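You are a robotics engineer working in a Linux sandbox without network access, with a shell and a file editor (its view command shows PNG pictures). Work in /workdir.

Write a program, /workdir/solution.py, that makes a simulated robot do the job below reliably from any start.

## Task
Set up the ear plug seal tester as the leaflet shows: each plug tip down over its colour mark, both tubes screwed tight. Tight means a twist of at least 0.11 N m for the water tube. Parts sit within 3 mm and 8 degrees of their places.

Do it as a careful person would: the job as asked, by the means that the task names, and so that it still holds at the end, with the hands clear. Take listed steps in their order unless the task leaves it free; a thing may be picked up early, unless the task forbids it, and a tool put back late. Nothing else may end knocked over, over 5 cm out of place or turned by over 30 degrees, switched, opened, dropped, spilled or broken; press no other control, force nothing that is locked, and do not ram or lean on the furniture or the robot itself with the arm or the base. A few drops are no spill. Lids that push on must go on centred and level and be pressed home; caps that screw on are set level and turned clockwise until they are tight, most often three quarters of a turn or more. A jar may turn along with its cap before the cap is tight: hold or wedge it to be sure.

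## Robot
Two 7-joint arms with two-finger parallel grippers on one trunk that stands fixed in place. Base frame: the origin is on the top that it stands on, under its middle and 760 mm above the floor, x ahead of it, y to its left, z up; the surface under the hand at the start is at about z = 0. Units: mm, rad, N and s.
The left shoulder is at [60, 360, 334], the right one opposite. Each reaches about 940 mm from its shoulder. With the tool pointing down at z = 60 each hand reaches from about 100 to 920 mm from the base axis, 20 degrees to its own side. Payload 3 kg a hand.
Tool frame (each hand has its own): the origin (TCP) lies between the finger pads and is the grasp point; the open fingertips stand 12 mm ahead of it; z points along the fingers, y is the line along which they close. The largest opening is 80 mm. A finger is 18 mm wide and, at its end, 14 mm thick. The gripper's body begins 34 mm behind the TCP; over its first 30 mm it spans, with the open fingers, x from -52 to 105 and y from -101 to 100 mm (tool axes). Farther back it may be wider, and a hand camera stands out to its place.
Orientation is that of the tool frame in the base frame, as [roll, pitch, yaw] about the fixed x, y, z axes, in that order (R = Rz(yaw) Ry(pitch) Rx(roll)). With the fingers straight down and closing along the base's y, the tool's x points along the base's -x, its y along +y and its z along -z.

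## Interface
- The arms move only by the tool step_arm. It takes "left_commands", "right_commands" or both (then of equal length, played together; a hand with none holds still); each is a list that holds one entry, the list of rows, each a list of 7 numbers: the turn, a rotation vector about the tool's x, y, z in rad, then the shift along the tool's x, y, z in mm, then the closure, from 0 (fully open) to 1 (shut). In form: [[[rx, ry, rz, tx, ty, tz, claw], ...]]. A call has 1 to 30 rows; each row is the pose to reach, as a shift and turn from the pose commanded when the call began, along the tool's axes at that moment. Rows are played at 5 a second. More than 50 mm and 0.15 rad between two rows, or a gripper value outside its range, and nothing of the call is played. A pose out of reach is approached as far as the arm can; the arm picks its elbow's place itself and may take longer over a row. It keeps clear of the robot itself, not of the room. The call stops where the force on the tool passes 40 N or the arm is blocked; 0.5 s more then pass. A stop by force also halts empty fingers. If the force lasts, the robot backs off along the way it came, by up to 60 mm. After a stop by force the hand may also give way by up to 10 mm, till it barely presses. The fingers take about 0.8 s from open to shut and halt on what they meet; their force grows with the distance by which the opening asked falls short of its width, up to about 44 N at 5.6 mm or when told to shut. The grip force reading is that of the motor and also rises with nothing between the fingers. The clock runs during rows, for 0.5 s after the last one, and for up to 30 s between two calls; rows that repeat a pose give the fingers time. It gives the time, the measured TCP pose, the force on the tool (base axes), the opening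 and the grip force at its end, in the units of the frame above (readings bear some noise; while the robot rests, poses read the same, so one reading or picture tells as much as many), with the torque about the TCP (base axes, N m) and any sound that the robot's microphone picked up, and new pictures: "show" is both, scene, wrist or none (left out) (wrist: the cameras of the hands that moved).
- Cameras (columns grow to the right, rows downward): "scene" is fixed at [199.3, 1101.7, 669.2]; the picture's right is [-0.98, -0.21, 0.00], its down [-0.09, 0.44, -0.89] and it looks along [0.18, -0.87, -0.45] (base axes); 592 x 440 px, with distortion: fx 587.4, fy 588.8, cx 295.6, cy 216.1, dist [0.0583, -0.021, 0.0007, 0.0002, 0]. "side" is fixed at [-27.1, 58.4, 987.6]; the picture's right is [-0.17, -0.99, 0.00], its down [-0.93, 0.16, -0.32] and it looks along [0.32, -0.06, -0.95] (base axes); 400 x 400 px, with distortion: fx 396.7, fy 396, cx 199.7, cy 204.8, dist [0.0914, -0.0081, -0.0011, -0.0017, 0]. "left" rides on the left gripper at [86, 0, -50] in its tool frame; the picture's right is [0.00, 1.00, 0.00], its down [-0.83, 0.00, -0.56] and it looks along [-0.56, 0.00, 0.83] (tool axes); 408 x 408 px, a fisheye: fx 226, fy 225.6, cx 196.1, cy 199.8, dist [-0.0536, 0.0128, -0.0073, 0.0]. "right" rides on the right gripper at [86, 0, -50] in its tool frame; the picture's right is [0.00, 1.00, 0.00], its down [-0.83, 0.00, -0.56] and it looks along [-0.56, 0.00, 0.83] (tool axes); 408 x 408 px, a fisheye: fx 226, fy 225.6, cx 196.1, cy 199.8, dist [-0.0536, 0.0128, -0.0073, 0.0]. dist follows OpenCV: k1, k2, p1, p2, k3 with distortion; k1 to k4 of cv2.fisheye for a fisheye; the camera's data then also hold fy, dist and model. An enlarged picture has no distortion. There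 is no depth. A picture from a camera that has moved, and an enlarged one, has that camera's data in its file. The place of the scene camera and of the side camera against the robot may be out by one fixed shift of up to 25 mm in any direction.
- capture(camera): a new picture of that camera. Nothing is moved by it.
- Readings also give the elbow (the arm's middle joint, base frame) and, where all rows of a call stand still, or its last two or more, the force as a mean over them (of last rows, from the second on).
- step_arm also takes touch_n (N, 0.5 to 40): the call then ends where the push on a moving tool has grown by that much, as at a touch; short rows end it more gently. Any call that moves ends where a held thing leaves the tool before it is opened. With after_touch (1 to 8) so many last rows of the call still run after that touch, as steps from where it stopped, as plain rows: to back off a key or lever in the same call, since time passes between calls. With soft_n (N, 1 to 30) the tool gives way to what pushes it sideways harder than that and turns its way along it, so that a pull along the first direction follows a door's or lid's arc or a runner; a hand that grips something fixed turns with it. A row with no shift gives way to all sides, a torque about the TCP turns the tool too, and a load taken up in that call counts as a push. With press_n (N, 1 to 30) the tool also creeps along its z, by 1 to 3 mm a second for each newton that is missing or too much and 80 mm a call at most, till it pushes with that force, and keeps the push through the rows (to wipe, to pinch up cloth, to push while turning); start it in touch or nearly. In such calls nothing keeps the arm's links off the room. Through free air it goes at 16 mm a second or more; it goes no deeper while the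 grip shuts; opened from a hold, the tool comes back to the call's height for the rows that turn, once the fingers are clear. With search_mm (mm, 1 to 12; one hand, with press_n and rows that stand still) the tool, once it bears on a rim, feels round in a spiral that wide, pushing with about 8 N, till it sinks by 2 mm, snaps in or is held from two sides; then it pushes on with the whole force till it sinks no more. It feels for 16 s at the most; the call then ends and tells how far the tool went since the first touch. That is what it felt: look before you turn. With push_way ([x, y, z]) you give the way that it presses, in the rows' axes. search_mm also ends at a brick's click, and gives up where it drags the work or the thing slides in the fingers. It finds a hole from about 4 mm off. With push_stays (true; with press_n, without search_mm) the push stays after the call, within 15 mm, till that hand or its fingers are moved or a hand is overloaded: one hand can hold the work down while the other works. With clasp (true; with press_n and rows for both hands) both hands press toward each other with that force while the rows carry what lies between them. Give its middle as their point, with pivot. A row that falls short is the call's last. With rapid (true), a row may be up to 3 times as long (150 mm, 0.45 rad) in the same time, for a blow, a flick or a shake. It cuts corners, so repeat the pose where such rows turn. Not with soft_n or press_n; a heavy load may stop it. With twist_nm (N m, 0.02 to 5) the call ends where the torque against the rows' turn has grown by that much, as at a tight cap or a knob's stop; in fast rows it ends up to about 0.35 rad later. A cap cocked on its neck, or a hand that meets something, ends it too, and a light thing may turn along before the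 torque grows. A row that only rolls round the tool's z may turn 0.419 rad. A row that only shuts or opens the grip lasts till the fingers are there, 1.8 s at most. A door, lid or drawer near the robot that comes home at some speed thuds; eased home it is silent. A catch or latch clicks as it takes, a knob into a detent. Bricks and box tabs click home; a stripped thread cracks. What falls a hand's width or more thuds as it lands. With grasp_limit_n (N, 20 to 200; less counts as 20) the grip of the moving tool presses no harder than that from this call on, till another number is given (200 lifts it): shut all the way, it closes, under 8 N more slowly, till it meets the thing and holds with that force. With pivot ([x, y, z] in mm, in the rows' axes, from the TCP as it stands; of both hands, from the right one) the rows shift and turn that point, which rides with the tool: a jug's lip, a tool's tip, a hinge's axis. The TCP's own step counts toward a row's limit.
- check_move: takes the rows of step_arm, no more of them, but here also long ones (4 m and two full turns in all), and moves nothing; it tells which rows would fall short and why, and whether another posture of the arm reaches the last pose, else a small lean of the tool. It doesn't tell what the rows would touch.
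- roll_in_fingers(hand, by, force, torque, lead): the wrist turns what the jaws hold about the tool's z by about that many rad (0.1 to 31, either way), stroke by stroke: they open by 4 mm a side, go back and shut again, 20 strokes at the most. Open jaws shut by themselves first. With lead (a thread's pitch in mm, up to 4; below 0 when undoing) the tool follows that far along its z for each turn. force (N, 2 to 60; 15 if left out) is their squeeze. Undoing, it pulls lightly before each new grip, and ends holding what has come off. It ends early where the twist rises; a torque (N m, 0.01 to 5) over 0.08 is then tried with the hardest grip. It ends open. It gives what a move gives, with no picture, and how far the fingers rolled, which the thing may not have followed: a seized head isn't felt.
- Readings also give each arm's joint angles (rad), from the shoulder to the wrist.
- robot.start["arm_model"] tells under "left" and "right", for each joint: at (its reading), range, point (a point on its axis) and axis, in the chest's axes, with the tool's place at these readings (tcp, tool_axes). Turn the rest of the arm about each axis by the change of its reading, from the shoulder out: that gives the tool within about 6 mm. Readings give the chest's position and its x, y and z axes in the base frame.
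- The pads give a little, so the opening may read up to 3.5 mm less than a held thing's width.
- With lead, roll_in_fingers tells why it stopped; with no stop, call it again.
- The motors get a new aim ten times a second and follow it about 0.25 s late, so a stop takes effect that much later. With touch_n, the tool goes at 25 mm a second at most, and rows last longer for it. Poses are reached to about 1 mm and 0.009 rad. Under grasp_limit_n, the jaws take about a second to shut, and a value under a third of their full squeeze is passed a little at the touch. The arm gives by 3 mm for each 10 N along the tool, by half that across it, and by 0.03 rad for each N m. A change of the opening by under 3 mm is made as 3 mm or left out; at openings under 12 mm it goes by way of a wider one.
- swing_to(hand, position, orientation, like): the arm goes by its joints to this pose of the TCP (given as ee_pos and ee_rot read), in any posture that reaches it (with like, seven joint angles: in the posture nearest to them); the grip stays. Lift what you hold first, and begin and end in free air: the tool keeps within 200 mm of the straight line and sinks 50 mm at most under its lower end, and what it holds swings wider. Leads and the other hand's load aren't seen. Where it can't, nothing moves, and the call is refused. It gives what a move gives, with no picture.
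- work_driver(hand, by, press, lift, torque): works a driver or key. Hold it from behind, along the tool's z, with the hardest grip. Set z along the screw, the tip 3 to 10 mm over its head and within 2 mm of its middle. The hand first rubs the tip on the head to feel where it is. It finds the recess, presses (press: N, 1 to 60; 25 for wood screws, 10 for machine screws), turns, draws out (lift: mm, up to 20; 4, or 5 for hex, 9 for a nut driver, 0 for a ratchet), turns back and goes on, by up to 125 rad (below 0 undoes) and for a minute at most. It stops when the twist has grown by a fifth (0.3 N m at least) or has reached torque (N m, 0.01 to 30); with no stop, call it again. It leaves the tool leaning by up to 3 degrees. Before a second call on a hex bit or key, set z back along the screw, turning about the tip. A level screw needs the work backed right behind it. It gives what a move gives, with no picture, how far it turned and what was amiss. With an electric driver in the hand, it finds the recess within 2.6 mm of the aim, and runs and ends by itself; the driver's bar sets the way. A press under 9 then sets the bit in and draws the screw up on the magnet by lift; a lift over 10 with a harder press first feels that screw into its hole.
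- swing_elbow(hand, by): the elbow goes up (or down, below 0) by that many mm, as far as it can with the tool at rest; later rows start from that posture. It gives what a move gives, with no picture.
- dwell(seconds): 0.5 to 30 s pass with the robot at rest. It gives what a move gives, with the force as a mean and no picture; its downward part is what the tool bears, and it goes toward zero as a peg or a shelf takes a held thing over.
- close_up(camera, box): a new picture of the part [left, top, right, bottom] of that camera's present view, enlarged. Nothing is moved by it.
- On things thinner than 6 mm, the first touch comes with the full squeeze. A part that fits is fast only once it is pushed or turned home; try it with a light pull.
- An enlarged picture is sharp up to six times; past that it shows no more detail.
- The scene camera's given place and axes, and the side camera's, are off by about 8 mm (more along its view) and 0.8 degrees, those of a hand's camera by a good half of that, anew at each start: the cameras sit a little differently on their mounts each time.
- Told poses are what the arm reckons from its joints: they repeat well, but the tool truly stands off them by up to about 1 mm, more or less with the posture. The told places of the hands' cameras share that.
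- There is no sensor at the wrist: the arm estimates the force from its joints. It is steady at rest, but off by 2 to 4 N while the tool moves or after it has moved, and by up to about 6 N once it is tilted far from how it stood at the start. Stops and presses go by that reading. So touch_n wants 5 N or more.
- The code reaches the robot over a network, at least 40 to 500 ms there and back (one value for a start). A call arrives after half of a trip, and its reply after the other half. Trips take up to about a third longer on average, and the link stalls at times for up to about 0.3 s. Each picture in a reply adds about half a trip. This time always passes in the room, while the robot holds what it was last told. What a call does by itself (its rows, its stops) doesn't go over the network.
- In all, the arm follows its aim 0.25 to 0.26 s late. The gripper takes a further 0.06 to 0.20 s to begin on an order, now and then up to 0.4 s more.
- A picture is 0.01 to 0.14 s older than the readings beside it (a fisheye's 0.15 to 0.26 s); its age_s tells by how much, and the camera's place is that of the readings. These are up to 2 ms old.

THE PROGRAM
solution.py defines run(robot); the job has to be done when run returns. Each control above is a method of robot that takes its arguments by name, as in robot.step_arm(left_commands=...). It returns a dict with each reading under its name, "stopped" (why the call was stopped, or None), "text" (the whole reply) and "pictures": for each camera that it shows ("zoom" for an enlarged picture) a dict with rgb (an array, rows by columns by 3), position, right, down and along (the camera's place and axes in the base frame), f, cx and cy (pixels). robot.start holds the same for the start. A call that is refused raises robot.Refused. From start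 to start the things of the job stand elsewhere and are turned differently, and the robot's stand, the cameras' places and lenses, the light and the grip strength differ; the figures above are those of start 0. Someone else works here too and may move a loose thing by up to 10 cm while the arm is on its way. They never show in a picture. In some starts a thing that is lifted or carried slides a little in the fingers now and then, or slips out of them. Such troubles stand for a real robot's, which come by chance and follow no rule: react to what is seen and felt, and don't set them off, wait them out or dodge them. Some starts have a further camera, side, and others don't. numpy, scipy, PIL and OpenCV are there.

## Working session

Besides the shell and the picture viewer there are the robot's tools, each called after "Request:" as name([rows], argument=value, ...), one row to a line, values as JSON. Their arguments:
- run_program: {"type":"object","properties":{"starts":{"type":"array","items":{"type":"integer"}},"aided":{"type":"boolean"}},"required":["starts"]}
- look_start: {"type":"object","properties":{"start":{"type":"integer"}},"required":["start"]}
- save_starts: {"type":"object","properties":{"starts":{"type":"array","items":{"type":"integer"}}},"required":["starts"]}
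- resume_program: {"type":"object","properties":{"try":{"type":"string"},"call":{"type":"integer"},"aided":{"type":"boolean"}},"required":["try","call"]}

Start 0 reads:
t: 0.0
left_ee_pos: [635.5, 262.5, 264.0]
left_ee_rot: [3.142, 0.0, 3.141]
left_wrist_force: [0.0, 0.0, 0.0]
left_torque: [0.0, 0.0, 0.0]
left_finger_gap: 80.0
left_finger_force: 0.1
left_joint angles: [0.093, 0.178, 0.079, 2.023, -0.017, 0.941, 0.18]
left_elbow: [195.8, 341.0, 631.0]
right_ee_pos: [487.3, -205.8, 323.5]
right_ee_rot: [3.14, 0.0, 3.141]
right_wrist_force: [0.0, 0.0, 0.0]
right_torque: [0.0, 0.0, 0.0]
right_finger_gap: 80.0
right_finger_force: 0.1
right_joint angles: [0.192, -0.272, 0.147, 2.389, 0.047, 1.021, 0.309]
right_elbow: [51.9, -348.9, 659.8]
chest position: [0.1, 0.1, 334.1]
chest axes: [[1.0, 0.0, 0.0], [0.0, 1.0, 0.0], [0.0, 0.0, 1.0]]
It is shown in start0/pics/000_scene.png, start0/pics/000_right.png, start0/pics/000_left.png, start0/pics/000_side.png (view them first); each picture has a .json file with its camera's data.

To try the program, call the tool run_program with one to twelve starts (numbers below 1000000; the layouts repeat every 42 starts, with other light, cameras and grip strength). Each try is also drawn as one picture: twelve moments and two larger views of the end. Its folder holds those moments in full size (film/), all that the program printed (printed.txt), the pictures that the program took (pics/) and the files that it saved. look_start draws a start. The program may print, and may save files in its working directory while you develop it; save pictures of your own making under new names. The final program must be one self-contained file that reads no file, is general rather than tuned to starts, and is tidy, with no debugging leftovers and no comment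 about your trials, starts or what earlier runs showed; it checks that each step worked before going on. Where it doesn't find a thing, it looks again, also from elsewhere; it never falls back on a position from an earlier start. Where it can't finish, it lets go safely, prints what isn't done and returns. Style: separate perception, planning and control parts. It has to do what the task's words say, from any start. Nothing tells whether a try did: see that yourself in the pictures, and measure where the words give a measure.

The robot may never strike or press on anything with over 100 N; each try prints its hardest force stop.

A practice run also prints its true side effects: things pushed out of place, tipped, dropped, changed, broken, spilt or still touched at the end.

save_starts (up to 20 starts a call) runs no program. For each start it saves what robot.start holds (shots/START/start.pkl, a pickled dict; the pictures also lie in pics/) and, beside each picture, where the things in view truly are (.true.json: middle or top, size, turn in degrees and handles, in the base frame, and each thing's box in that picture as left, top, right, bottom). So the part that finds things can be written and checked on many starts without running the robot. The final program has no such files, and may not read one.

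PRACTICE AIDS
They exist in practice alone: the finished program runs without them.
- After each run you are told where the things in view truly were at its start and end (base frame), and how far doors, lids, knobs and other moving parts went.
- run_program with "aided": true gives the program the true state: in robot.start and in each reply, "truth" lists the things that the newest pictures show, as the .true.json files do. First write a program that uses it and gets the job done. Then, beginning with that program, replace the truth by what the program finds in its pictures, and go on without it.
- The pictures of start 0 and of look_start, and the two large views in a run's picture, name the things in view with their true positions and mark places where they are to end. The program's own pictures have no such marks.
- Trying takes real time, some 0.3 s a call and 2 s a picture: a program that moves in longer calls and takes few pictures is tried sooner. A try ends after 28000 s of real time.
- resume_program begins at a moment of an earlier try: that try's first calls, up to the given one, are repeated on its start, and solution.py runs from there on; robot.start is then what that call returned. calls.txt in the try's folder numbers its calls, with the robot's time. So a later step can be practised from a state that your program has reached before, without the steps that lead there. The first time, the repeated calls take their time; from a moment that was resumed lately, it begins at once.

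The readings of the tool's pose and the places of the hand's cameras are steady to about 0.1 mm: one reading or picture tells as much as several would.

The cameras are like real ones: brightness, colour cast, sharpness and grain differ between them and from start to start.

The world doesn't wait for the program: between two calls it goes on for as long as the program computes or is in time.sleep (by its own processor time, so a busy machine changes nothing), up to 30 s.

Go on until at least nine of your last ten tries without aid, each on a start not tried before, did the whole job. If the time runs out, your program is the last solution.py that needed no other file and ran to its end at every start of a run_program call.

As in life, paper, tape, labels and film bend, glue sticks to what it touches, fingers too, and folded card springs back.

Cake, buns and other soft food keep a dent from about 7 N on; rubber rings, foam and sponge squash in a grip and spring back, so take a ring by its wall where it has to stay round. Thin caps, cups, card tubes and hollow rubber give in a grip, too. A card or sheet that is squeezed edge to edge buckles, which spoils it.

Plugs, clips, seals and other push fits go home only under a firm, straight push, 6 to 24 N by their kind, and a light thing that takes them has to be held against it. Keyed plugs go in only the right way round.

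```bash
cd /workdir; ls -laR . | head -50; for f in start0/pics/*.json; do echo $f; cat $f; echo; done; nproc; free -g; python3 -V
```

```text
.:
total 16
drwxr-xr-x  4 agent agent 4096 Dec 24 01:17 .
drwxr-xr-x 22 root  root  4096 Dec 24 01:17 ..
drwxr-xr-x  2 agent agent 4096 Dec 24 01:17 pics
drwxr-xr-x  3 agent agent 4096 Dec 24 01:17 start0

./pics:
total 8
drwxr-xr-x 2 agent agent 4096 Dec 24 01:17 .
drwxr-xr-x 4 agent agent 4096 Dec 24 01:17 ..

./start0:
total 12
drwxr-xr-x 3 agent agent 4096 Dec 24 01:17 .
drwxr-xr-x 4 agent agent 4096 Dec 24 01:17 ..
drwxr-xr-x 2 agent agent 4096 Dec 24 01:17 pics

./start0/pics:
total 1148
drwxr-xr-x 2 agent agent   4096 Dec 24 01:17 .
drwxr-xr-x 3 agent agent   4096 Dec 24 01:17 ..
-rw-r--r-- 1 agent agent    264 Jan  1  1970 000_left.json
-rw-r--r-- 1 agent agent 230189 Jan  1  1970 000_left.png
-rw-r--r-- 1 agent agent    265 Jan  1  1970 000_right.json
-rw-r--r-- 1 agent agent 272889 Jan  1  1970 000_right.png
-rw-r--r-- 1 agent agent    274 Jan  1  1970 000_scene.json
-rw-r--r-- 1 agent agent 393849 Jan  1  1970 000_scene.png
-rw-r--r-- 1 agent agent    273 Jan  1  1970 000_side.json
-rw-r--r-- 1 agent agent 241679 Jan  1  1970 000_side.png
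start0/pics/000_left.json
{"position": [549.0, 262.7, 314.8], "right": [0.0007, 1.0, 0.0008], "down": [0.8265, -0.0011, 0.563], "along": [0.563, 0.0003, -0.8265], "f": 226.0, "cx": 196.1, "cy": 199.8, "fy": 225.6, "dist": [-0.0536, 0.0128, -0.0073, 0.0], "model": "fisheye", "age_s": 0.232}
start0/pics/000_right.json
{"position": [400.3, -204.7, 373.0], "right": [0.0012, 1.0, 0.0021], "down": [0.8262, -0.0023, 0.5635], "along": [0.5635, 0.001, -0.8262], "f": 226.0, "cx": 196.1, "cy": 199.8, "fy": 225.6, "dist": [-0.0536, 0.0128, -0.0073, 0.0], "model": "fisheye", "age_s": 0.17}
start0/pics/000_scene.json
{"position": [199.3, 1101.7, 669.2], "right": [-0.9784, -0.2066, 0.0], "down": [-0.0927, 0.4388, -0.8938], "along": [0.1847, -0.8745, -0.4485], "f": 587.4, "cx": 295.6, "cy": 216.1, "fy": 588.8, "dist": [0.0583, -0.021, 0.0007, 0.0002, 0], "model": "radial", "age_s": 0.125}
start0/pics/000_side.json
{"position": [-27.1, 58.4, 987.6], "right": [-0.1707, -0.9853, 0.0], "down": [-0.9329, 0.1616, -0.322], "along": [0.3172, -0.055, -0.9468], "f": 396.7, "cx": 199.7, "cy": 204.8, "fy": 396.0, "dist": [0.0914, -0.0081, -0.0011, -0.0017, 0], "model": "radial", "age_s": 0.122}
2
               total        used        free      shared  buff/cache   available
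Mem:               3           0           3           0           0           3
Swap:              0           0           0
Python 3.13.15
```

View /workdir/start0/pics/000_scene.png

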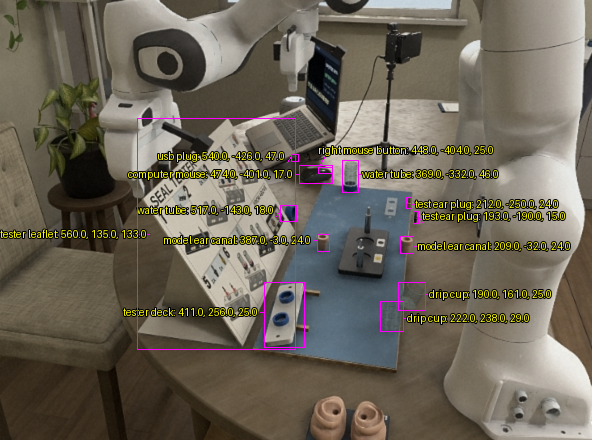

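View /workdir/start0/pics/000_right.png

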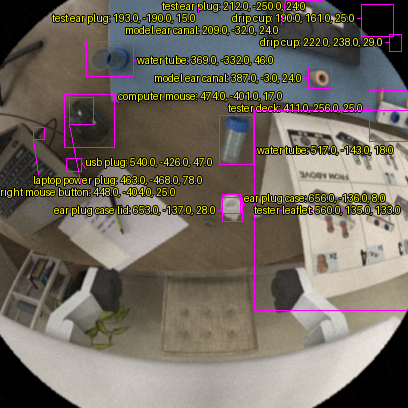

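View /workdir/start0/pics/000_left.png

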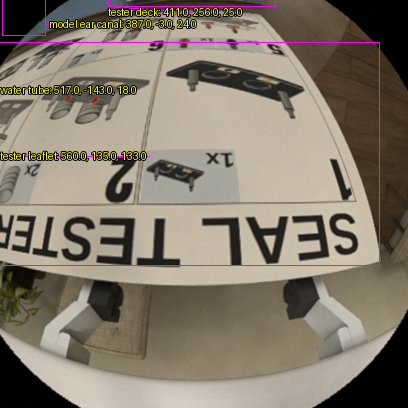

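View /workdir/start0/pics/000_side.png

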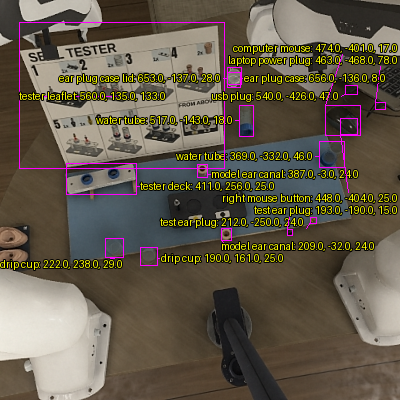

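Request:
save_starts(starts=[0,1,2,3,4,5,6,7,8,9,10,11,12,13,14,15,16,17,18,19])

```text
shots/0: start.pkl, pics/000_scene.true.json, pics/000_right.true.json, pics/000_left.true.json, pics/000_side.true.json
shots/1: start.pkl, pics/000_scene.true.json, pics/000_right.true.json, pics/000_left.true.json, pics/000_side.true.json
shots/2: start.pkl, pics/000_scene.true.json, pics/000_right.true.json, pics/000_left.true.json, pics/000_side.true.json
shots/3: start.pkl, pics/000_scene.true.json, pics/000_right.true.json, pics/000_left.true.json, pics/000_side.true.json
shots/4: start.pkl, pics/000_scene.true.json, pics/000_right.true.json, pics/000_left.true.json, pics/000_side.true.json
shots/5: start.pkl, pics/000_scene.true.json, pics/000_right.true.json, pics/000_left.true.json, pics/000_side.true.json
shots/6: start.pkl, pics/000_scene.true.json, pics/000_right.true.json, pics/000_left.true.json, pics/000_side.true.json
shots/7: start.pkl, pics/000_scene.true.json, pics/000_right.true.json, pics/000_left.true.json, pics/000_side.true.json
shots/8: start.pkl, pics/000_scene.true.json, pics/000_right.true.json, pics/000_left.true.json, pics/000_side.true.json
shots/9: start.pkl, pics/000_scene.true.json, pics/000_right.true.json, pics/000_left.true.json, pics/000_side.true.json
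shots/10: start.pkl, pics/000_scene.true.json, pics/000_right.true.json, pics/000_left.true.json, pics/000_side.true.json
shots/11: start.pkl, pics/000_scene.true.json, pics/000_right.true.json, pics/000_left.true.json, pics/000_side.true.json
shots/12: start.pkl, pics/000_scene.true.json, pics/000_right.true.json, pics/000_left.true.json, pics/000_side.true.json
shots/13: start.pkl, pics/000_scene.true.json, pics/000_right.true.json, pics/000_left.true.json, pics/000_side.true.json
shots/14: start.pkl, pics/000_scene.true.json, pics/000_right.true.json, pics/000_left.true.json, pics/000_side.true.json
shots/15: start.pkl, pics/000_scene.true.json, pics/000_right.true.json, pics/000_left.true.json, pics/000_side.true.json
shots/16: start.pkl, pics/000_scene.true.json, pics/000_right.true.json, pics/000_left.true.json, pics/000_side.true.json
shots/17: start.pkl, pics/000_scene.true.json, pics/000_right.true.json, pics/000_left.true.json, pics/000_side.true.json
shots/18: start.pkl, pics/000_scene.true.json, pics/000_right.true.json, pics/000_left.true.json, pics/000_side.true.json
shots/19: start.pkl, pics/000_scene.true.json, pics/000_right.true.json, pics/000_left.true.json, pics/000_side.true.json
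```

```bash
cd /workdir; ls shots/0 shots/0/pics; cat shots/0/pics/000_scene.true.json; echo; cat shots/0/pics/000_side.true.json; python3 -c "
import pickle
d=pickle.load(open('shots/0/start.pkl','rb'))
for k,v in d.items():
    if k=='pictures':
        for c,p in v.items():
            print(c,{a:(b.shape if a=='rgb' else b) for a,b in p.items()})
    else: print(k,repr(v))
"; pip list 2>/dev/null
```

```text
shots/0:
pics
start.pkl

shots/0/pics:
000_left.json
000_left.png
000_left.true.json
000_right.json
000_right.png
000_right.true.json
000_scene.json
000_scene.png
000_scene.true.json
000_side.json
000_side.png
000_side.true.json
{"time_s": 0.0, "things": [{"name": "tester deck", "centre": [411.0, 256.0, 25.0], "size": [172.0, 48.0, 20.0], "yaw": -85.0, "tilt": 15, "foot_top_z": [9.0, 41.0], "box": [264, 282, 304, 347]}, {"name": "drip cup", "centre": [222.0, 238.0, 29.0], "size": [36.0, 36.0, 40.0], "yaw": 132.0, "tilt": 0, "foot_top_z": [9.0, 49.0], "box": [380, 301, 403, 331]}, {"name": "model ear canal", "centre": [387.0, -3.0, 24.0], "size": [26.0, 26.0, 30.0], "yaw": -91.0, "tilt": 0, "foot_top_z": [9.0, 39.0], "box": [317, 234, 329, 251]}, {"name": "test ear plug", "centre": [212.0, -250.0, 24.0], "size": [12.0, 12.0, 30.0], "yaw": -77.0, "tilt": 0, "foot_top_z": [9.0, 39.0], "box": [406, 197, 411, 208]}, {"name": "drip cup", "centre": [190.0, 161.0, 25.0], "size": [36.0, 36.0, 40.0], "yaw": -34.0, "tilt": 21, "foot_top_z": [-3.0, 52.0], "box": [398, 282, 425, 310]}, {"name": "model ear canal", "centre": [209.0, -32.0, 24.0], "size": [26.0, 26.0, 30.0], "yaw": -153.0, "tilt": 0, "foot_top_z": [9.0, 39.0], "box": [400, 236, 413, 253]}, {"name": "test ear plug", "centre": [193.0, -190.0, 15.0], "size": [12.0, 12.0, 30.0], "yaw": 38.0, "tilt": 0, "foot_top_z":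 [0.0, 30.0], "box": [413, 211, 418, 223]}, {"name": "water tube", "centre": [517.0, -143.0, 18.0], "size": [39.0, 39.0, 74.0], "yaw": 82.0, "tilt": 92, "foot_top_z": [-7.0, 43.0], "box": [280, 205, 296, 221]}, {"name": "water tube", "centre": [369.0, -332.0, 46.0], "size": [39.0, 39.0, 74.0], "yaw": -9.0, "tilt": 0, "foot_top_z": [9.0, 83.0], "box": [342, 160, 358, 192]}, {"name": "tester leaflet", "centre": [560.0, 135.0, 133.0], "size": [420.0, 193.0, 265.0], "yaw": -90.0, "tilt": 0, "foot_top_z": [0.0, 265.0], "box": [137, 118, 295, 349]}, {"name": "ear plug case lid", "centre": [653.0, -137.0, 28.0], "handles": [[673.0, -131.0, 37.0]], "moves": "turns", "axis": [0.29, -0.96, 0.0], "pivot": [636.0, -142.0, 17.0], "now": 26.0, "shut_open": [0.0, 170.0]}, {"name": "usb plug", "centre": [540.0, -426.0, 47.0], "size": [16.0, 8.0, 32.0], "yaw": -154.0, "tilt": 90, "foot_top_z": [40.0, 53.0], "box": [291, 154, 298, 161]}, {"name": "laptop power plug", "centre": [463.0, -468.0, 78.0], "size": [10.0, 10.0, 24.0], "yaw": -154.0, "tilt": 90, "foot_top_z": [72.0, 85.0]}, {"name": "right mouse button", "centre": [448.0, -404.0, 25.0], "handles": [[443.0, -406.0, 27.0]], "moves": "slides", "axis": [0.0, 0.0, -1.0], "now": -0.0, "shut_open": [0.0, 1.0], "box": [318, 167, 332, 173]}, {"name": "computer mouse", "centre": [474.0, -401.0, 17.0], "size": [96.0, 58.0, 34.0], "yaw": -141.0, "tilt": 0, "foot_top_z": [0.0, 34.0], "box": [299, 165, 332, 183]}, {"name": "ear plug case", "centre": [656.0, -136.0, 8.0], "size": [39.0, 39.0, 16.0], "yaw": -73.0, "tilt": 0, "foot_top_z": [0.0, 17.0]}]}
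{"time_s": 0.0, "things": [{"name": "tester deck", "centre": [411.0, 256.0, 25.0], "size": [172.0, 48.0, 20.0], "yaw": -85.0, "tilt": 15, "foot_top_z": [9.0, 41.0], "box": [66, 163, 136, 194]}, {"name": "drip cup", "centre": [222.0, 238.0, 29.0], "size": [36.0, 36.0, 40.0], "yaw": 132.0, "tilt": 0, "foot_top_z": [9.0, 49.0], "box": [105, 238, 123, 257]}, {"name": "model ear canal", "centre": [387.0, -3.0, 24.0], "size": [26.0, 26.0, 30.0], "yaw": -91.0, "tilt": 0, "foot_top_z": [9.0, 39.0], "box": [197, 164, 207, 177]}, {"name": "test ear plug", "centre": [212.0, -250.0, 24.0], "size": [12.0, 12.0, 30.0], "yaw": -77.0, "tilt": 0, "foot_top_z": [9.0, 39.0], "box": [310, 217, 316, 223]}, {"name": "drip cup", "centre": [190.0, 161.0, 25.0], "size": [36.0, 36.0, 40.0], "yaw": -34.0, "tilt": 21, "foot_top_z": [-3.0, 52.0], "box": [140, 247, 157, 265]}, {"name": "model ear canal", "centre": [209.0, -32.0, 24.0], "size": [26.0, 26.0, 30.0], "yaw": -153.0, "tilt": 0, "foot_top_z": [9.0, 39.0], "box": [221, 228, 231, 240]}, {"name": "test ear plug", "centre": [193.0, -190.0, 15.0], "size": [12.0, 12.0, 30.0], "yaw": 38.0, "tilt": 0, "foot_top_z": [0.0, 30.0], "box": [287, 229, 292, 235]}, {"name": "water tube", "centre": [517.0, -143.0, 18.0], "size": [39.0, 39.0, 74.0], "yaw": 82.0, "tilt": 92, "foot_top_z": [-7.0, 43.0], "box": [239, 105, 253, 136]}, {"name": "water tube", "centre": [369.0, -332.0, 46.0], "size": [39.0, 39.0, 74.0], "yaw": -9.0, "tilt": 0, "foot_top_z": [9.0, 83.0], "box": [319, 141, 344, 167]}, {"name": "tester leaflet", "centre": [560.0, 135.0, 133.0], "size": [420.0, 193.0, 265.0], "yaw": -90.0, "tilt": 0, "foot_top_z": [0.0, 265.0], "box": [19, 22, 224, 168]}, {"name": "ear plug case lid", "centre": [653.0, -137.0, 28.0], "handles": [[673.0, -131.0, 37.0]],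 "moves": "turns", "axis": [0.29, -0.96, 0.0], "pivot": [636.0, -142.0, 17.0], "now": 26.0, "shut_open": [0.0, 170.0], "box": [227, 67, 241, 84]}, {"name": "usb plug", "centre": [540.0, -426.0, 47.0], "size": [16.0, 8.0, 32.0], "yaw": -154.0, "tilt": 90, "foot_top_z": [40.0, 53.0], "box": [345, 85, 357, 94]}, {"name": "laptop power plug", "centre": [463.0, -468.0, 78.0], "size": [10.0, 10.0, 24.0], "yaw": -154.0, "tilt": 90, "foot_top_z": [72.0, 85.0], "box": [375, 102, 385, 109]}, {"name": "right mouse button", "centre": [448.0, -404.0, 25.0], "handles": [[443.0, -406.0, 27.0]], "moves": "slides", "axis": [0.0, 0.0, -1.0], "now": -0.0, "shut_open": [0.0, 1.0], "box": [340, 118, 357, 134]}, {"name": "computer mouse", "centre": [474.0, -401.0, 17.0], "size": [96.0, 58.0, 34.0], "yaw": -141.0, "tilt": 0, "foot_top_z": [0.0, 34.0], "box": [325, 105, 360, 135]}, {"name": "ear plug case", "centre": [656.0, -136.0, 8.0], "size": [39.0, 39.0, 16.0], "yaw": -73.0, "tilt": 0, "foot_top_z": [0.0, 17.0], "box": [227, 72, 240, 87]}]}stopped None
text 't: 0.0\nleft_ee_pos: [635.5, 262.5, 264.0]\nleft_ee_rot: [3.142, 0.0, 3.141]\nleft_wrist_force: [0.0, 0.0, 0.0]\nleft_torque: [0.0, 0.0, 0.0]\nleft_finger_gap: 80.0\nleft_finger_force: 0.1\nleft_joint angles: [0.093, 0.178, 0.079, 2.023, -0.017, 0.941, 0.18]\nleft_elbow: [195.8, 341.0, 631.0]\nright_ee_pos: [487.3, -205.8, 323.5]\nright_ee_rot: [3.14, 0.0, 3.141]\nright_wrist_force: [0.0, 0.0, 0.0]\nright_torque: [0.0, 0.0, 0.0]\nright_finger_gap: 80.0\nright_finger_force: 0.1\nright_joint angles: [0.192, -0.272, 0.147, 2.389, 0.047, 1.021, 0.309]\nright_elbow: [51.9, -348.9, 659.8]\nchest position: [0.1, 0.1, 334.1]\nchest axes: [[1.0, 0.0, 0.0], [0.0, 1.0, 0.0], [0.0, 0.0, 1.0]]'
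t 0.0
left_ee_pos [635.5, 262.5, 264.0]
left_ee_rot [3.142, 0.0, 3.141]
left_wrist_force [0.0, 0.0, 0.0]
left_torque [0.0, 0.0, 0.0]
left_finger_gap 80.0
left_finger_force 0.1
left_joint angles [0.093, 0.178, 0.079, 2.023, -0.017, 0.941, 0.18]
left_elbow [195.8, 341.0, 631.0]
right_ee_pos [487.3, -205.8, 323.5]
right_ee_rot [3.14, 0.0, 3.141]
right_wrist_force [0.0, 0.0, 0.0]
right_torque [0.0, 0.0, 0.0]
right_finger_gap 80.0
right_finger_force 0.1
right_joint angles [0.192, -0.272, 0.147, 2.389, 0.047, 1.021, 0.309]
right_elbow [51.9, -348.9, 659.8]
chest position [0.1, 0.1, 334.1]
chest axes [[1.0, 0.0, 0.0], [0.0, 1.0, 0.0], [0.0, 0.0, 1.0]]
scene {'position': array([ 199.3, 1101.7,  669.2]), 'right': array([-0.9784, -0.2066,  0.    ]), 'down': array([-0.0927,  0.4388, -0.8938]), 'along': array([ 0.1847, -0.8745, -0.4485]), 'f': 587.4, 'cx': 295.6, 'cy': 216.1, 'fy': 588.8, 'dist': array([ 0.0583, -0.021 ,  0.0007,  0.0002,  0.    ]), 'model': 'radial', 'age_s': 0.125, 'rgb': (440, 592, 3)}
right {'position': array([ 400.3, -204.7,  373. ]), 'right': array([0.0012, 1.    , 0.0021]), 'down': array([ 0.8262, -0.0023,  0.5635]), 'along': array([ 0.5635,  0.001 , -0.8262]), 'f': 226.0, 'cx': 196.1, 'cy': 199.8, 'fy': 225.6, 'dist': array([-0.0536,  0.0128, -0.0073,  0.    ]), 'model': 'fisheye', 'age_s': 0.17, 'rgb': (408, 408, 3)}
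left {'position': array([549. , 262.7, 314.8]), 'right': array([7.e-04, 1.e+00, 8.e-04]), 'down': array([ 0.8265, -0.0011,  0.563 ]), 'along': array([ 5.630e-01,  3.000e-04, -8.265e-01]), 'f': 226.0, 'cx': 196.1, 'cy': 199.8, 'fy': 225.6, 'dist': array([-0.0536,  0.0128, -0.0073,  0.    ]), 'model': 'fisheye', 'age_s': 0.232, 'rgb': (408, 408, 3)}
side {'position': array([-27.1,  58.4, 987.6]), 'right': array([-0.1707, -0.9853,  0.    ]), 'down': array([-0.9329,  0.1616, -0.322 ]), 'along': array([ 0.3172, -0.055 , -0.9468]), 'f': 396.7, 'cx': 199.7, 'cy': 204.8, 'fy': 396.0, 'dist': array([ 0.0914, -0.0081, -0.0011, -0.0017,  0.    ]), 'model': 'radial', 'age_s': 0.122, 'rgb': (400, 400, 3)}
arm_model {'left': {'at': [0.09198, 0.1775, 0.07871, 2.02353, -0.01745, 0.94143, 0.17907], 'range': [[-2.86234, 2.86234], [-1.72788, 1.72788], [-2.86234, 2.86234], [0.10472, 3.03687], [-2.86234, 2.86234], [-0.57596, 3.12414], [-3.64774, 2.07694]], 'point': [[60.0, 360.0, 0.0], [60.0, 360.0, 0.0], [115.5, 354.9, 311.1], [195.6, 341.0, 296.6], [549.0, 278.3, 137.1], [549.0, 278.3, 137.1], [635.5, 262.6, 30.1]], 'axis': [[0.0, 0.0, -1.0], [0.0919, 0.9958, 0.0], [-0.1758, 0.0162, -0.9843], [0.1686, 0.9856, -0.0139], [-0.7953, 0.1443, 0.5888], [0.1787, 0.9839, 0.0002], [0.0003, -0.0002, 1.0]], 'slides': [False, False, False, False, False, False, False], 'tcp': [635.5, 262.6, -69.9], 'tool_axes': [[-1.0, 0.0005, 0.0003], [0.0005, 1.0, 0.0002], [-0.0003, 0.0002, -1.0]]}, 'right': {'at': [0.19251, -0.27192, 0.14643, 2.38953, 0.04747, 1.02084, 0.30945], 'range': [[-2.86234, 2.86234], [-1.72788, 1.72788], [-2.86234, 2.86234], [0.10472, 3.03687], [-2.86234, 2.86234], [-0.57596, 3.12414], [-3.64774, 2.07694]], 'point': [[60.0, -360.0, 0.0], [60.0, -360.0, 0.0], [-23.3, -376.2, 304.4], [51.5, -349.4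, 326.3], [403.3, -232.8, 196.2], [403.3, -232.8, 196.2], [487.2, -205.9, 89.3]], 'axis': [[0.0, 0.0, 1.0], [-0.1914, 0.9815, 0.0], [-0.2636, -0.0514, 0.9633], [-0.3273, 0.9441, -0.0392], [0.8124, 0.26, -0.5219], [-0.3041, 0.9527, 0.0012], [0.0005, 0.0014, -1.0]], 'slides': [False, False, False, False, False, False, False], 'tcp': [487.3, -205.8, -10.7], 'tool_axes': [[-1.0, 0.0005, -0.0005], [0.0005, 1.0, 0.0014], [0.0005, 0.0014, -1.0]]}}
```

Request:
save_starts(starts=[20,21,22,23,24,25,26,27,28,29,30,31,32,33,34,35,36,37,38,39])

```text
shots/20: start.pkl, pics/000_scene.true.json, pics/000_right.true.json, pics/000_left.true.json, pics/000_side.true.json
shots/21: start.pkl, pics/000_scene.true.json, pics/000_right.true.json, pics/000_left.true.json, pics/000_side.true.json
shots/22: start.pkl, pics/000_scene.true.json, pics/000_right.true.json, pics/000_left.true.json, pics/000_side.true.json
shots/23: start.pkl, pics/000_scene.true.json, pics/000_right.true.json, pics/000_left.true.json, pics/000_side.true.json
shots/24: start.pkl, pics/000_scene.true.json, pics/000_right.true.json, pics/000_left.true.json, pics/000_side.true.json
shots/25: start.pkl, pics/000_scene.true.json, pics/000_right.true.json, pics/000_left.true.json, pics/000_side.true.json
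shots/26: start.pkl, pics/000_scene.true.json, pics/000_right.true.json, pics/000_left.true.json, pics/000_side.true.json
shots/27: start.pkl, pics/000_scene.true.json, pics/000_right.true.json, pics/000_left.true.json, pics/000_side.true.json
shots/28: start.pkl, pics/000_scene.true.json, pics/000_right.true.json, pics/000_left.true.json, pics/000_side.true.json
shots/29: start.pkl, pics/000_scene.true.json, pics/000_right.true.json, pics/000_left.true.json, pics/000_side.true.json
shots/30: start.pkl, pics/000_scene.true.json, pics/000_right.true.json, pics/000_left.true.json, pics/000_side.true.json
shots/31: start.pkl, pics/000_scene.true.json, pics/000_right.true.json, pics/000_left.true.json, pics/000_side.true.json
shots/32: start.pkl, pics/000_scene.true.json, pics/000_right.true.json, pics/000_left.true.json, pics/000_side.true.json
shots/33: start.pkl, pics/000_scene.true.json, pics/000_right.true.json, pics/000_left.true.json, pics/000_side.true.json
shots/34: start.pkl, pics/000_scene.true.json, pics/000_right.true.json, pics/000_left.true.json, pics/000_side.true.json
shots/35: start.pkl, pics/000_scene.true.json, pics/000_right.true.json, pics/000_left.true.json, pics/000_side.true.json
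shots/36: start.pkl, pics/000_scene.true.json, pics/000_right.true.json, pics/000_left.true.json, pics/000_side.true.json
shots/37: start.pkl, pics/000_scene.true.json, pics/000_right.true.json, pics/000_left.true.json, pics/000_side.true.json
shots/38: start.pkl, pics/000_scene.true.json, pics/000_right.true.json, pics/000_left.true.json, pics/000_side.true.json
shots/39: start.pkl, pics/000_scene.true.json, pics/000_right.true.json, pics/000_left.true.json, pics/000_side.true.json
```

Request:
save_starts(starts=[40,41])

```text
shots/40: start.pkl, pics/000_scene.true.json, pics/000_right.true.json, pics/000_left.true.json, pics/000_side.true.json
shots/41: start.pkl, pics/000_scene.true.json, pics/000_right.true.json, pics/000_left.true.json, pics/000_side.true.json
```

```bash
cd /workdir; python3 -c "
import numpy, scipy, cv2, PIL
print(numpy.__version__, scipy.__version__, cv2.__version__, PIL.__version__)
import importlib
for m in ['torch','sklearn','numba','mujoco','matplotlib','jax','skimage','tensorflow']:
    try: importlib.import_module(m); print(m,'yes')
    except Exception as e: print(m,'no')
"; which gcc cc g++ clang; lscpu | head -30
mkdir -p dev tmp
cat > dev/truth.py <<'E'
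import json,glob,pickle
def things(s):
    out={}
    for f in glob.glob(f'/workdir/shots/{s}/pics/*.true.json'):
        for t in json.load(open(f))['things']:
            out[(t['name'],tuple(t.get('centre',t.get('top',[]))))]=t
    return list(out.values())
def start(s): return pickle.load(open(f'/workdir/shots/{s}/start.pkl','rb'))
E
cd dev; python3 -c "
from truth import *
import collections
c=collections.Counter()
for s in range(40):
    for t in things(s): c[t['name'],tuple(t.get('size',[]))]+=1
for k,v in sorted(c.items()): print(k,v)
"
```

```text
2.3.5 1.16.1 4.12.0 12.3.0
torch no
sklearn no
numba no
mujoco yes
matplotlib no
jax no
skimage no
tensorflow no
('ballpoint pen', (116.0, 12.0, 10.0)) 10
('camera cable', ()) 6
('camera head', ()) 1
('camera swivel arm', ()) 2
('computer mouse', (96.0, 58.0, 34.0)) 15
('down key', ()) 3
('drip cup', (36.0, 36.0, 40.0)) 80
('ear plug case', (39.0, 39.0, 16.0)) 20
('ear plug case lid', ()) 23
('enter key', ()) 10
('esc key', ()) 5
('folded shot list', ()) 2
('laptop power button', ()) 2
('laptop power plug', (10.0, 10.0, 24.0)) 27
('laptop touchpad', ()) 1
('left mouse button', ()) 3
('model ear canal', (26.0, 26.0, 30.0)) 80
('mouse wheel', ()) 5
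('pen button', ()) 4
('pocket camera', (25.0, 20.0, 80.0)) 1
('right key', ()) 16
('right mouse button', ()) 12
('sheet of notes', ()) 4
('slash key', ()) 9
('test ear plug', (12.0, 12.0, 30.0)) 80
('tester deck', (172.0, 48.0, 20.0)) 40
('tester leaflet', (420.0, 193.0, 265.0)) 40
('three-flange ear plug', (26.0, 12.0, 12.0)) 24
('usb plug', (16.0, 8.0, 32.0)) 35
('water tube', (39.0, 39.0, 74.0)) 80which: no gcc in (/usr/local/sbin:/usr/local/bin:/usr/sbin:/usr/bin:/sbin:/bin)
which: no cc in (/usr/local/sbin:/usr/local/bin:/usr/sbin:/usr/bin:/sbin:/bin)
which: no g++ in (/usr/local/sbin:/usr/local/bin:/usr/sbin:/usr/bin:/sbin:/bin)
which: no clang in (/usr/local/sbin:/usr/local/bin:/usr/sbin:/usr/bin:/sbin:/bin)
bash: lscpu: command not found
```

```bash
cd /workdir/dev; python3 -c "
from truth import *
for s in range(42):
    d=start(s)
    print('---',s,list(d['pictures']),d['left_ee_pos'],d['right_ee_pos'],d['chest position'], d['pictures']['scene']['position'], d['pictures']['scene']['rgb'].shape, d['pictures']['left']['rgb'].shape)
    for t in sorted(things(s),key=lambda t:t['name']):
        if t['name'] in ('tester deck','drip cup','model ear canal','test ear plug','water tube','tester leaflet'):
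            print('   %-16s'%t['name'],t['centre'],t['yaw'],t['tilt'])
" > ../tmp/layouts.txt; head -135 ../tmp/layouts.txt; grep -e --- ../tmp/layouts.txt | tail -30
```

```text
--- 0 ['scene', 'right', 'left', 'side'] [635.5, 262.5, 264.0] [487.3, -205.8, 323.5] [0.1, 0.1, 334.1] [ 199.3 1101.7  669.2] (440, 592, 3) (408, 408, 3)
   drip cup         [222.0, 238.0, 29.0] 132.0 0
   drip cup         [190.0, 161.0, 25.0] -34.0 21
   model ear canal  [387.0, -3.0, 24.0] -91.0 0
   model ear canal  [209.0, -32.0, 24.0] -153.0 0
   test ear plug    [212.0, -250.0, 24.0] -77.0 0
   test ear plug    [193.0, -190.0, 15.0] 38.0 0
   tester deck      [411.0, 256.0, 25.0] -85.0 15
   tester leaflet   [560.0, 135.0, 133.0] -90.0 0
   water tube       [517.0, -143.0, 18.0] 82.0 92
   water tube       [369.0, -332.0, 46.0] -9.0 0
--- 1 ['scene', 'right', 'left', 'side'] [545.7, 122.3, 275.1] [587.0, -351.4, 270.4] [0.1, 0.1, 334.0] [278.  862.2 364.8] (440, 592, 3) (408, 408, 3)
   drip cup         [302.0, 329.0, 29.0] -4.0 0
   drip cup         [240.0, 287.0, 29.0] 158.0 0
   model ear canal  [499.0, -135.0, 15.0] 57.0 0
   model ear canal  [394.0, -249.0, 24.0] 60.0 0
   test ear plug    [200.0, -217.0, 15.0] 132.0 0
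   test ear plug    [377.0, -342.0, 24.0] -10.0 0
   tester deck      [381.0, 230.0, 27.0] -90.0 0
   tester leaflet   [560.0, 135.0, 133.0] -90.0 0
   water tube       [332.0, -146.0, 46.0] 6.0 0
   water tube       [308.0, -297.0, 46.0] 110.0 0
--- 2 ['scene', 'right', 'left', 'side'] [602.1, 228.3, 310.9] [694.6, -359.7, 240.9] [-0.0, -0.0, 334.0] [497.6 868.7 508.7] (440, 592, 3) (408, 408, 3)
   drip cup         [167.0, -4.0, 29.0] -175.0 0
   drip cup         [300.0, 235.0, 29.0] -45.0 0
   model ear canal  [340.0, -163.0, 24.0] 16.0 0
   model ear canal  [131.0, -89.0, 11.0] 107.0 84
   test ear plug    [309.0, -255.0, 24.0] -70.0 0
   test ear plug    [242.0, -226.0, 24.0] 88.0 0
   tester deck      [255.0, 331.0, 22.0] 162.0 7
   tester leaflet   [510.0, 135.0, 133.0] -90.0 0
   water tube       [451.0, -140.0, 37.0] -4.0 0
   water tube       [77.0, -245.0, 18.0] 82.0 92
--- 3 ['scene', 'right', 'left', 'side'] [603.0, 141.0, 323.4] [518.2, -297.4, 285.2] [-0.0, -0.2, 334.0] [259.8 794.9 401.4] (440, 592, 3) (408, 408, 3)
   drip cup         [257.0, 254.0, 29.0] -151.0 0
   drip cup         [228.0, 139.0, 29.0] 158.0 0
   model ear canal  [404.0, -186.0, 24.0] 57.0 0
   model ear canal  [176.0, -294.0, 11.0] 92.0 84
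   test ear plug    [227.0, 32.0, 24.0] -164.0 0
   test ear plug    [321.0, -303.0, 24.0] -84.0 0
   tester deck      [358.0, 248.0, 27.0] 100.0 11
   tester leaflet   [560.0, 135.0, 133.0] -90.0 0
   water tube       [387.0, 52.0, 46.0] 94.0 0
   water tube       [439.0, -287.0, 46.0] -175.0 0
--- 4 ['scene', 'right', 'left', 'side'] [557.2, 49.2, 355.7] [492.6, -357.6, 336.4] [0.1, 0.1, 334.0] [149.7 754.2 525.5] (440, 592, 3) (408, 408, 3)
   drip cup         [302.0, 238.0, 29.0] 0.0 0
   drip cup         [319.0, 297.0, 29.0] -115.0 0
   model ear canal  [493.0, -155.0, 15.0] 33.0 0
   model ear canal  [295.0, -280.0, 24.0] 143.0 0
   test ear plug    [365.0, -240.0, 24.0] 73.0 0
   test ear plug    [297.0, -355.0, 15.0] 39.0 0
   tester deck      [196.0, 122.0, 17.0] -93.0 15
   tester leaflet   [560.0, 135.0, 133.0] -90.0 0
   water tube       [420.0, -146.0, 46.0] 90.0 0
   water tube       [358.0, -339.0, 46.0] -37.0 0
--- 5 ['scene', 'right', 'left', 'side'] [493.0, 241.9, 325.7] [612.6, -267.9, 342.8] [0.1, 0.0, 333.9] [ 171.4 -797.1  389.2] (440, 592, 3) (408, 408, 3)
   drip cup         [190.0, 113.0, 25.0] 54.0 21
   drip cup         [264.0, 260.0, 29.0] 30.0 0
   model ear canal  [414.0, 74.0, 24.0] 134.0 0
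   model ear canal  [217.0, -26.0, 24.0] 110.0 0
   test ear plug    [190.0, -77.0, 6.0] 58.0 80
   test ear plug    [260.0, -276.0, 24.0] -149.0 0
   tester deck      [367.0, 292.0, 27.0] -109.0 7
   tester leaflet   [560.0, 135.0, 133.0] -90.0 0
   water tube       [317.0, -178.0, 46.0] -75.0 0
   water tube       [368.0, -278.0, 46.0] -16.0 0
--- 6 ['scene', 'right', 'left', 'side'] [567.3, 190.8, 331.5] [583.2, -232.4, 254.6] [-0.1, 0.1, 334.1] [  67.7 -752.7  298.4] (440, 592, 3) (408, 408, 3)
   drip cup         [263.0, 299.0, 29.0] 165.0 0
   drip cup         [318.0, 267.0, 29.0] -5.0 0
   model ear canal  [472.0, -129.0, 11.0] -88.0 84
   model ear canal  [347.0, -300.0, 24.0] 135.0 0
   test ear plug    [209.0, -241.0, 24.0] -26.0 0
   test ear plug    [257.0, -123.0, 24.0] 98.0 0
   tester deck      [381.0, 230.0, 27.0] -90.0 0
   tester leaflet   [560.0, 135.0, 133.0] -90.0 0
   water tube       [397.0, -133.0, 46.0] -127.0 0
   water tube       [227.0, -314.0, 46.0] 113.0 0
--- 7 ['scene', 'right', 'left', 'side'] [522.1, 201.5, 289.6] [632.2, -227.9, 251.1] [0.1, 0.0, 334.2] [ 84.2 821.8 329.2] (440, 592, 3) (408, 408, 3)
   drip cup         [218.0, 218.0, 29.0] -99.0 0
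   drip cup         [280.0, 144.0, 29.0] -176.0 0
   model ear canal  [430.0, 2.0, 24.0] 47.0 0
   model ear canal  [436.0, -285.0, 24.0] 164.0 0
   test ear plug    [360.0, -300.0, 24.0] 6.0 0
   test ear plug    [313.0, -325.0, 24.0] -154.0 0
   tester deck      [321.0, 278.0, 19.0] 96.0 0
   tester leaflet   [560.0, 135.0, 133.0] -90.0 0
   water tube       [530.0, -102.0, 18.0] -83.0 92
   water tube       [134.0, -136.0, 18.0] -79.0 92
--- 8 ['scene', 'right', 'left', 'side'] [540.9, 73.0, 274.2] [435.5, -317.5, 343.0] [-0.0, 0.1, 334.0] [410.7 781.3 460.1] (440, 592, 3) (408, 408, 3)
   drip cup         [223.0, 362.0, 25.0] 11.0 27
   drip cup         [188.0, 26.0, 24.0] 11.0 18
   model ear canal  [473.0, -116.0, 11.0] -90.0 84
   model ear canal  [209.0, -184.0, 24.0] 110.0 0
   test ear plug    [209.0, -297.0, 24.0] 144.0 0
   test ear plug    [191.0, -128.0, 15.0] 117.0 0
   tester deck      [361.0, 247.0, 26.0] -95.0 16
   tester leaflet   [560.0, 135.0, 133.0] -90.0 0
   water tube       [396.0, 19.0, 46.0] -45.0 0
   water tube       [262.0, -332.0, 46.0] -117.0 0
--- 9 ['scene', 'right', 'left', 'side'] [630.2, 272.8, 315.1] [566.4, -246.5, 328.8] [0.2, 0.2, 333.9] [498.2 840.7 507.1] (440, 592, 3) (408, 408, 3)
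   drip cup         [292.0, 243.0, 29.0] -47.0 0
   drip cup         [192.0, 149.0, 25.0] 32.0 24
   model ear canal  [423.0, 122.0, 24.0] -91.0 0
   model ear canal  [333.0, -279.0, 24.0] -119.0 0
   test ear plug    [195.0, -76.0, 15.0] 135.0 0
   test ear plug    [216.0, -233.0, 15.0] -136.0 79
   tester deck      [323.0, 363.0, 17.0] 6.0 12
   tester leaflet   [560.0, 135.0, 133.0] -90.0 0
   water tube       [440.0, -186.0, 46.0] 25.0 0
   water tube       [516.0, -276.0, 18.0] -107.0 92
--- 10 ['scene', 'right', 'left', 'side'] [548.2, 310.5, 262.5] [628.2, -242.0, 249.6] [0.1, 0.2, 333.9] [122.7 814.4 363.1] (440, 592, 3) (408, 408, 3)
   drip cup         [187.0, 126.0, 24.0] 83.0 18
   drip cup         [349.0, 261.0, 29.0] -102.0 0
   model ear canal  [393.0, -13.0, 24.0] 93.0 0
   model ear canal  [180.0, -31.0, 11.0] 89.0 84
   test ear plug    [423.0, -258.0, 24.0] -105.0 0
   test ear plug    [219.0, -219.0, 24.0] 77.0 0
   tester deck      [297.0, 349.0, 19.0] -178.0 0
   tester leaflet   [560.0, 135.0, 133.0] -90.0 0
   water tube       [409.0, -152.0, 46.0] -23.0 0
   water tube       [271.0, -340.0, 46.0] 123.0 0
--- 11 ['scene', 'right', 'left', 'side'] [507.2, 225.2, 263.3] [586.3, -356.3, 308.7] [0.1, 0.1, 334.0] [142.  809.7 521.4] (440, 592, 3) (408, 408, 3)
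   drip cup         [190.0, 211.0, 25.0] 76.0 20
   drip cup         [163.0, 64.0, 18.0] 96.0 90
   model ear canal  [500.0, -86.0, 15.0] 175.0 0
   model ear canal  [229.0, -76.0, 24.0] 128.0 0
   test ear plug    [346.0, -234.0, 24.0] -98.0 0
   test ear plug    [452.0, -185.0, 15.0] -170.0 0
   tester deck      [275.0, 352.0, 19.0] 169.0 0
   tester leaflet   [560.0, 186.0, 133.0] -91.0 0
   water tube       [372.0, -16.0, 46.0] 2.0 0
   water tube       [374.0, -380.0, 18.0] 3.0 92
--- 12 ['scene', 'right', 'left', 'side'] [627.2, 223.8, 297.8] [489.7, -254.6, 316.5] [-0.1, -0.1, 334.1] [ 72.3 792.3 420.1] (440, 592, 3) (408, 408, 3)
   drip cup         [279.0, 203.0, 29.0] -165.0 0
   drip cup         [290.0, 132.0, 29.0] 103.0 0
--- 12 ['scene', 'right', 'left', 'side'] [627.2, 223.8, 297.8] [489.7, -254.6, 316.5] [-0.1, -0.1, 334.1] [ 72.3 792.3 420.1] (440, 592, 3) (408, 408, 3)
--- 13 ['scene', 'right', 'left', 'side'] [619.9, 221.6, 331.3] [493.6, -249.9, 285.6] [-0.1, 0.3, 333.9] [ 699.2 -739.5  334. ] (440, 592, 3) (408, 408, 3)
--- 14 ['scene', 'right', 'left', 'side'] [637.3, 222.6, 353.0] [524.6, -227.7, 280.5] [-0.0, 0.1, 334.0] [511.1 813.  430.8] (440, 592, 3) (408, 408, 3)
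--- 15 ['scene', 'right', 'left', 'side'] [472.2, 300.1, 276.7] [651.7, -195.2, 333.1] [0.1, 0.1, 333.9] [ 739.4 -650.   405. ] (440, 592, 3) (408, 408, 3)
--- 16 ['scene', 'right', 'left', 'side'] [565.6, 146.4, 339.9] [571.9, -266.9, 253.9] [-0.0, 0.1, 334.0] [519.9 807.1 354.7] (440, 592, 3) (408, 408, 3)
--- 17 ['scene', 'right', 'left', 'side'] [496.4, 266.7, 272.9] [549.5, -166.3, 267.3] [-0.2, 0.1, 334.0] [-85.7   7.1 858.1] (440, 592, 3) (408, 408, 3)
--- 18 ['scene', 'right', 'left', 'side'] [574.7, 334.4, 333.0] [596.0, -178.9, 279.6] [-0.1, 0.1, 333.9] [110.7 829.4 453.5] (440, 592, 3) (408, 408, 3)
--- 19 ['scene', 'right', 'left', 'side'] [631.3, 245.6, 307.7] [584.8, -257.7, 353.5] [0.1, -0.1, 334.0] [ 98.6 858.8 319.6] (440, 592, 3) (408, 408, 3)
--- 20 ['scene', 'right', 'left', 'side'] [529.8, 243.0, 315.0] [694.6, -359.6, 240.9] [-0.0, 0.1, 334.0] [-81.2  19.2 863. ] (440, 592, 3) (408, 408, 3)
--- 21 ['scene', 'right', 'left', 'side'] [564.6, 176.2, 347.6] [428.4, -302.5, 282.6] [0.1, -0.2, 333.9] [-78.   -8.3 864.1] (440, 592, 3) (408, 408, 3)
--- 22 ['scene', 'right', 'left', 'side'] [543.4, 234.3, 326.4] [541.1, -273.2, 249.2] [0.0, -0.1, 333.8] [517.8 759.2 516.2] (440, 592, 3) (408, 408, 3)
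--- 23 ['scene', 'right', 'left', 'side'] [674.3, 183.2, 291.4] [520.7, -303.2, 339.1] [-0.2, -0.0, 333.9] [132.2 792.8 376.6] (440, 592, 3) (408, 408, 3)
--- 24 ['scene', 'right', 'left', 'side'] [473.9, 327.4, 303.9] [521.3, -139.5, 338.3] [-0.1, 0.0, 333.9] [ 811.9 -468.9  340.6] (440, 592, 3) (408, 408, 3)
--- 25 ['scene', 'right', 'left', 'side'] [550.0, 183.9, 347.1] [607.0, -338.1, 310.2] [0.0, 0.0, 334.0] [ 586.3 -792.3  514.3] (440, 592, 3) (408, 408, 3)
--- 26 ['scene', 'right', 'left', 'side'] [561.6, 369.1, 359.1] [669.3, -202.9, 339.7] [-0.1, -0.1, 333.9] [600.  784.1 514.7] (440, 592, 3) (408, 408, 3)
--- 27 ['scene', 'right', 'left', 'side'] [644.1, 191.0, 252.6] [568.8, -224.2, 286.9] [0.2, 0.0, 333.9] [ 758.7 -687.4  342.7] (440, 592, 3) (408, 408, 3)
--- 28 ['scene', 'right', 'left', 'side'] [496.5, 234.3, 292.8] [558.6, -271.2, 353.5] [0.1, -0.2, 333.9] [317.9 835.2 407.8] (440, 592, 3) (408, 408, 3)
--- 29 ['scene', 'right', 'left', 'side'] [651.8, 190.2, 279.6] [514.9, -312.7, 276.7] [0.1, 0.1, 334.0] [321.7 816.1 353.1] (440, 592, 3) (408, 408, 3)
--- 30 ['scene', 'right', 'left', 'side'] [491.5, 179.4, 355.8] [515.4, -292.1, 354.7] [0.0, -0.2, 333.9] [  679.  -1047.1   550.8] (440, 592, 3) (408, 408, 3)
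--- 31 ['scene', 'right', 'left', 'side'] [516.0, 221.3, 304.6] [536.9, -255.9, 340.3] [-0.1, 0.0, 334.1] [546.1 764.  473.2] (440, 592, 3) (408, 408, 3)
--- 32 ['scene', 'right', 'left', 'side'] [504.4, 242.2, 250.7] [594.8, -256.4, 310.8] [0.1, 0.3, 334.0] [ 80.3 771.9 341.4] (440, 592, 3) (408, 408, 3)
--- 33 ['scene', 'right', 'left', 'side'] [526.4, 257.9, 341.9] [548.4, -183.5, 266.5] [-0.0, 0.0, 334.0] [-78.   11.4 864.5] (440, 592, 3) (408, 408, 3)
--- 34 ['scene', 'right', 'left', 'side'] [592.7, 241.4, 314.0] [533.3, -280.1, 285.4] [-0.1, 0.0, 334.1] [ 69.6 834.8 334.5] (440, 592, 3) (408, 408, 3)
--- 35 ['scene', 'right', 'left', 'side'] [587.4, 130.7, 282.0] [565.2, -297.6, 346.8] [-0.1, 0.1, 333.9] [238.2 886.1 460.3] (440, 592, 3) (408, 408, 3)
--- 36 ['scene', 'right', 'left', 'side'] [643.5, 192.7, 251.6] [574.4, -240.2, 296.3] [0.0, 0.0, 334.1] [ 637.3 -719.9  479.4] (440, 592, 3) (408, 408, 3)
--- 37 ['scene', 'right', 'left', 'side'] [569.2, 272.9, 263.0] [623.7, -160.9, 278.5] [0.0, 0.1, 334.0] [584.7 808.1 465.5] (440, 592, 3) (408, 408, 3)
--- 38 ['scene', 'right', 'left', 'side'] [539.0, 201.9, 346.6] [459.7, -256.2, 330.8] [-0.0, 0.1, 334.1] [576.4 685.5 434.7] (440, 592, 3) (408, 408, 3)
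--- 39 ['scene', 'right', 'left', 'side'] [544.3, 314.9, 291.7] [552.1, -157.2, 355.1] [0.0, -0.2, 333.9] [-80.2  -3.3 862.1] (440, 592, 3) (408, 408, 3)
--- 40 ['scene', 'right', 'left', 'side'] [597.6, 266.0, 342.0] [614.4, -206.1, 268.7] [0.1, 0.0, 334.0] [165.3 857.6 465.8] (440, 592, 3) (408, 408, 3)
--- 41 ['scene', 'right', 'left', 'side'] [556.3, 148.5, 341.2] [589.9, -358.2, 277.3] [0.0, 0.0, 333.9] [642.9 795.9 341.6] (440, 592, 3) (408, 408, 3)
```

```bash
cd /workdir/dev; python3 -c "
from truth import *
import numpy as np, cv2
ims=[]
for s in range(12):
    d=start(s)
    ims.append(d['pictures']['side']['rgb'][:330])
im=np.vstack([np.hstack(ims[i:i+4]) for i in range(0,12,4)])
cv2.imwrite('../tmp/a.png',im[:,:,::-1])
"
```

```text
(no output)
```

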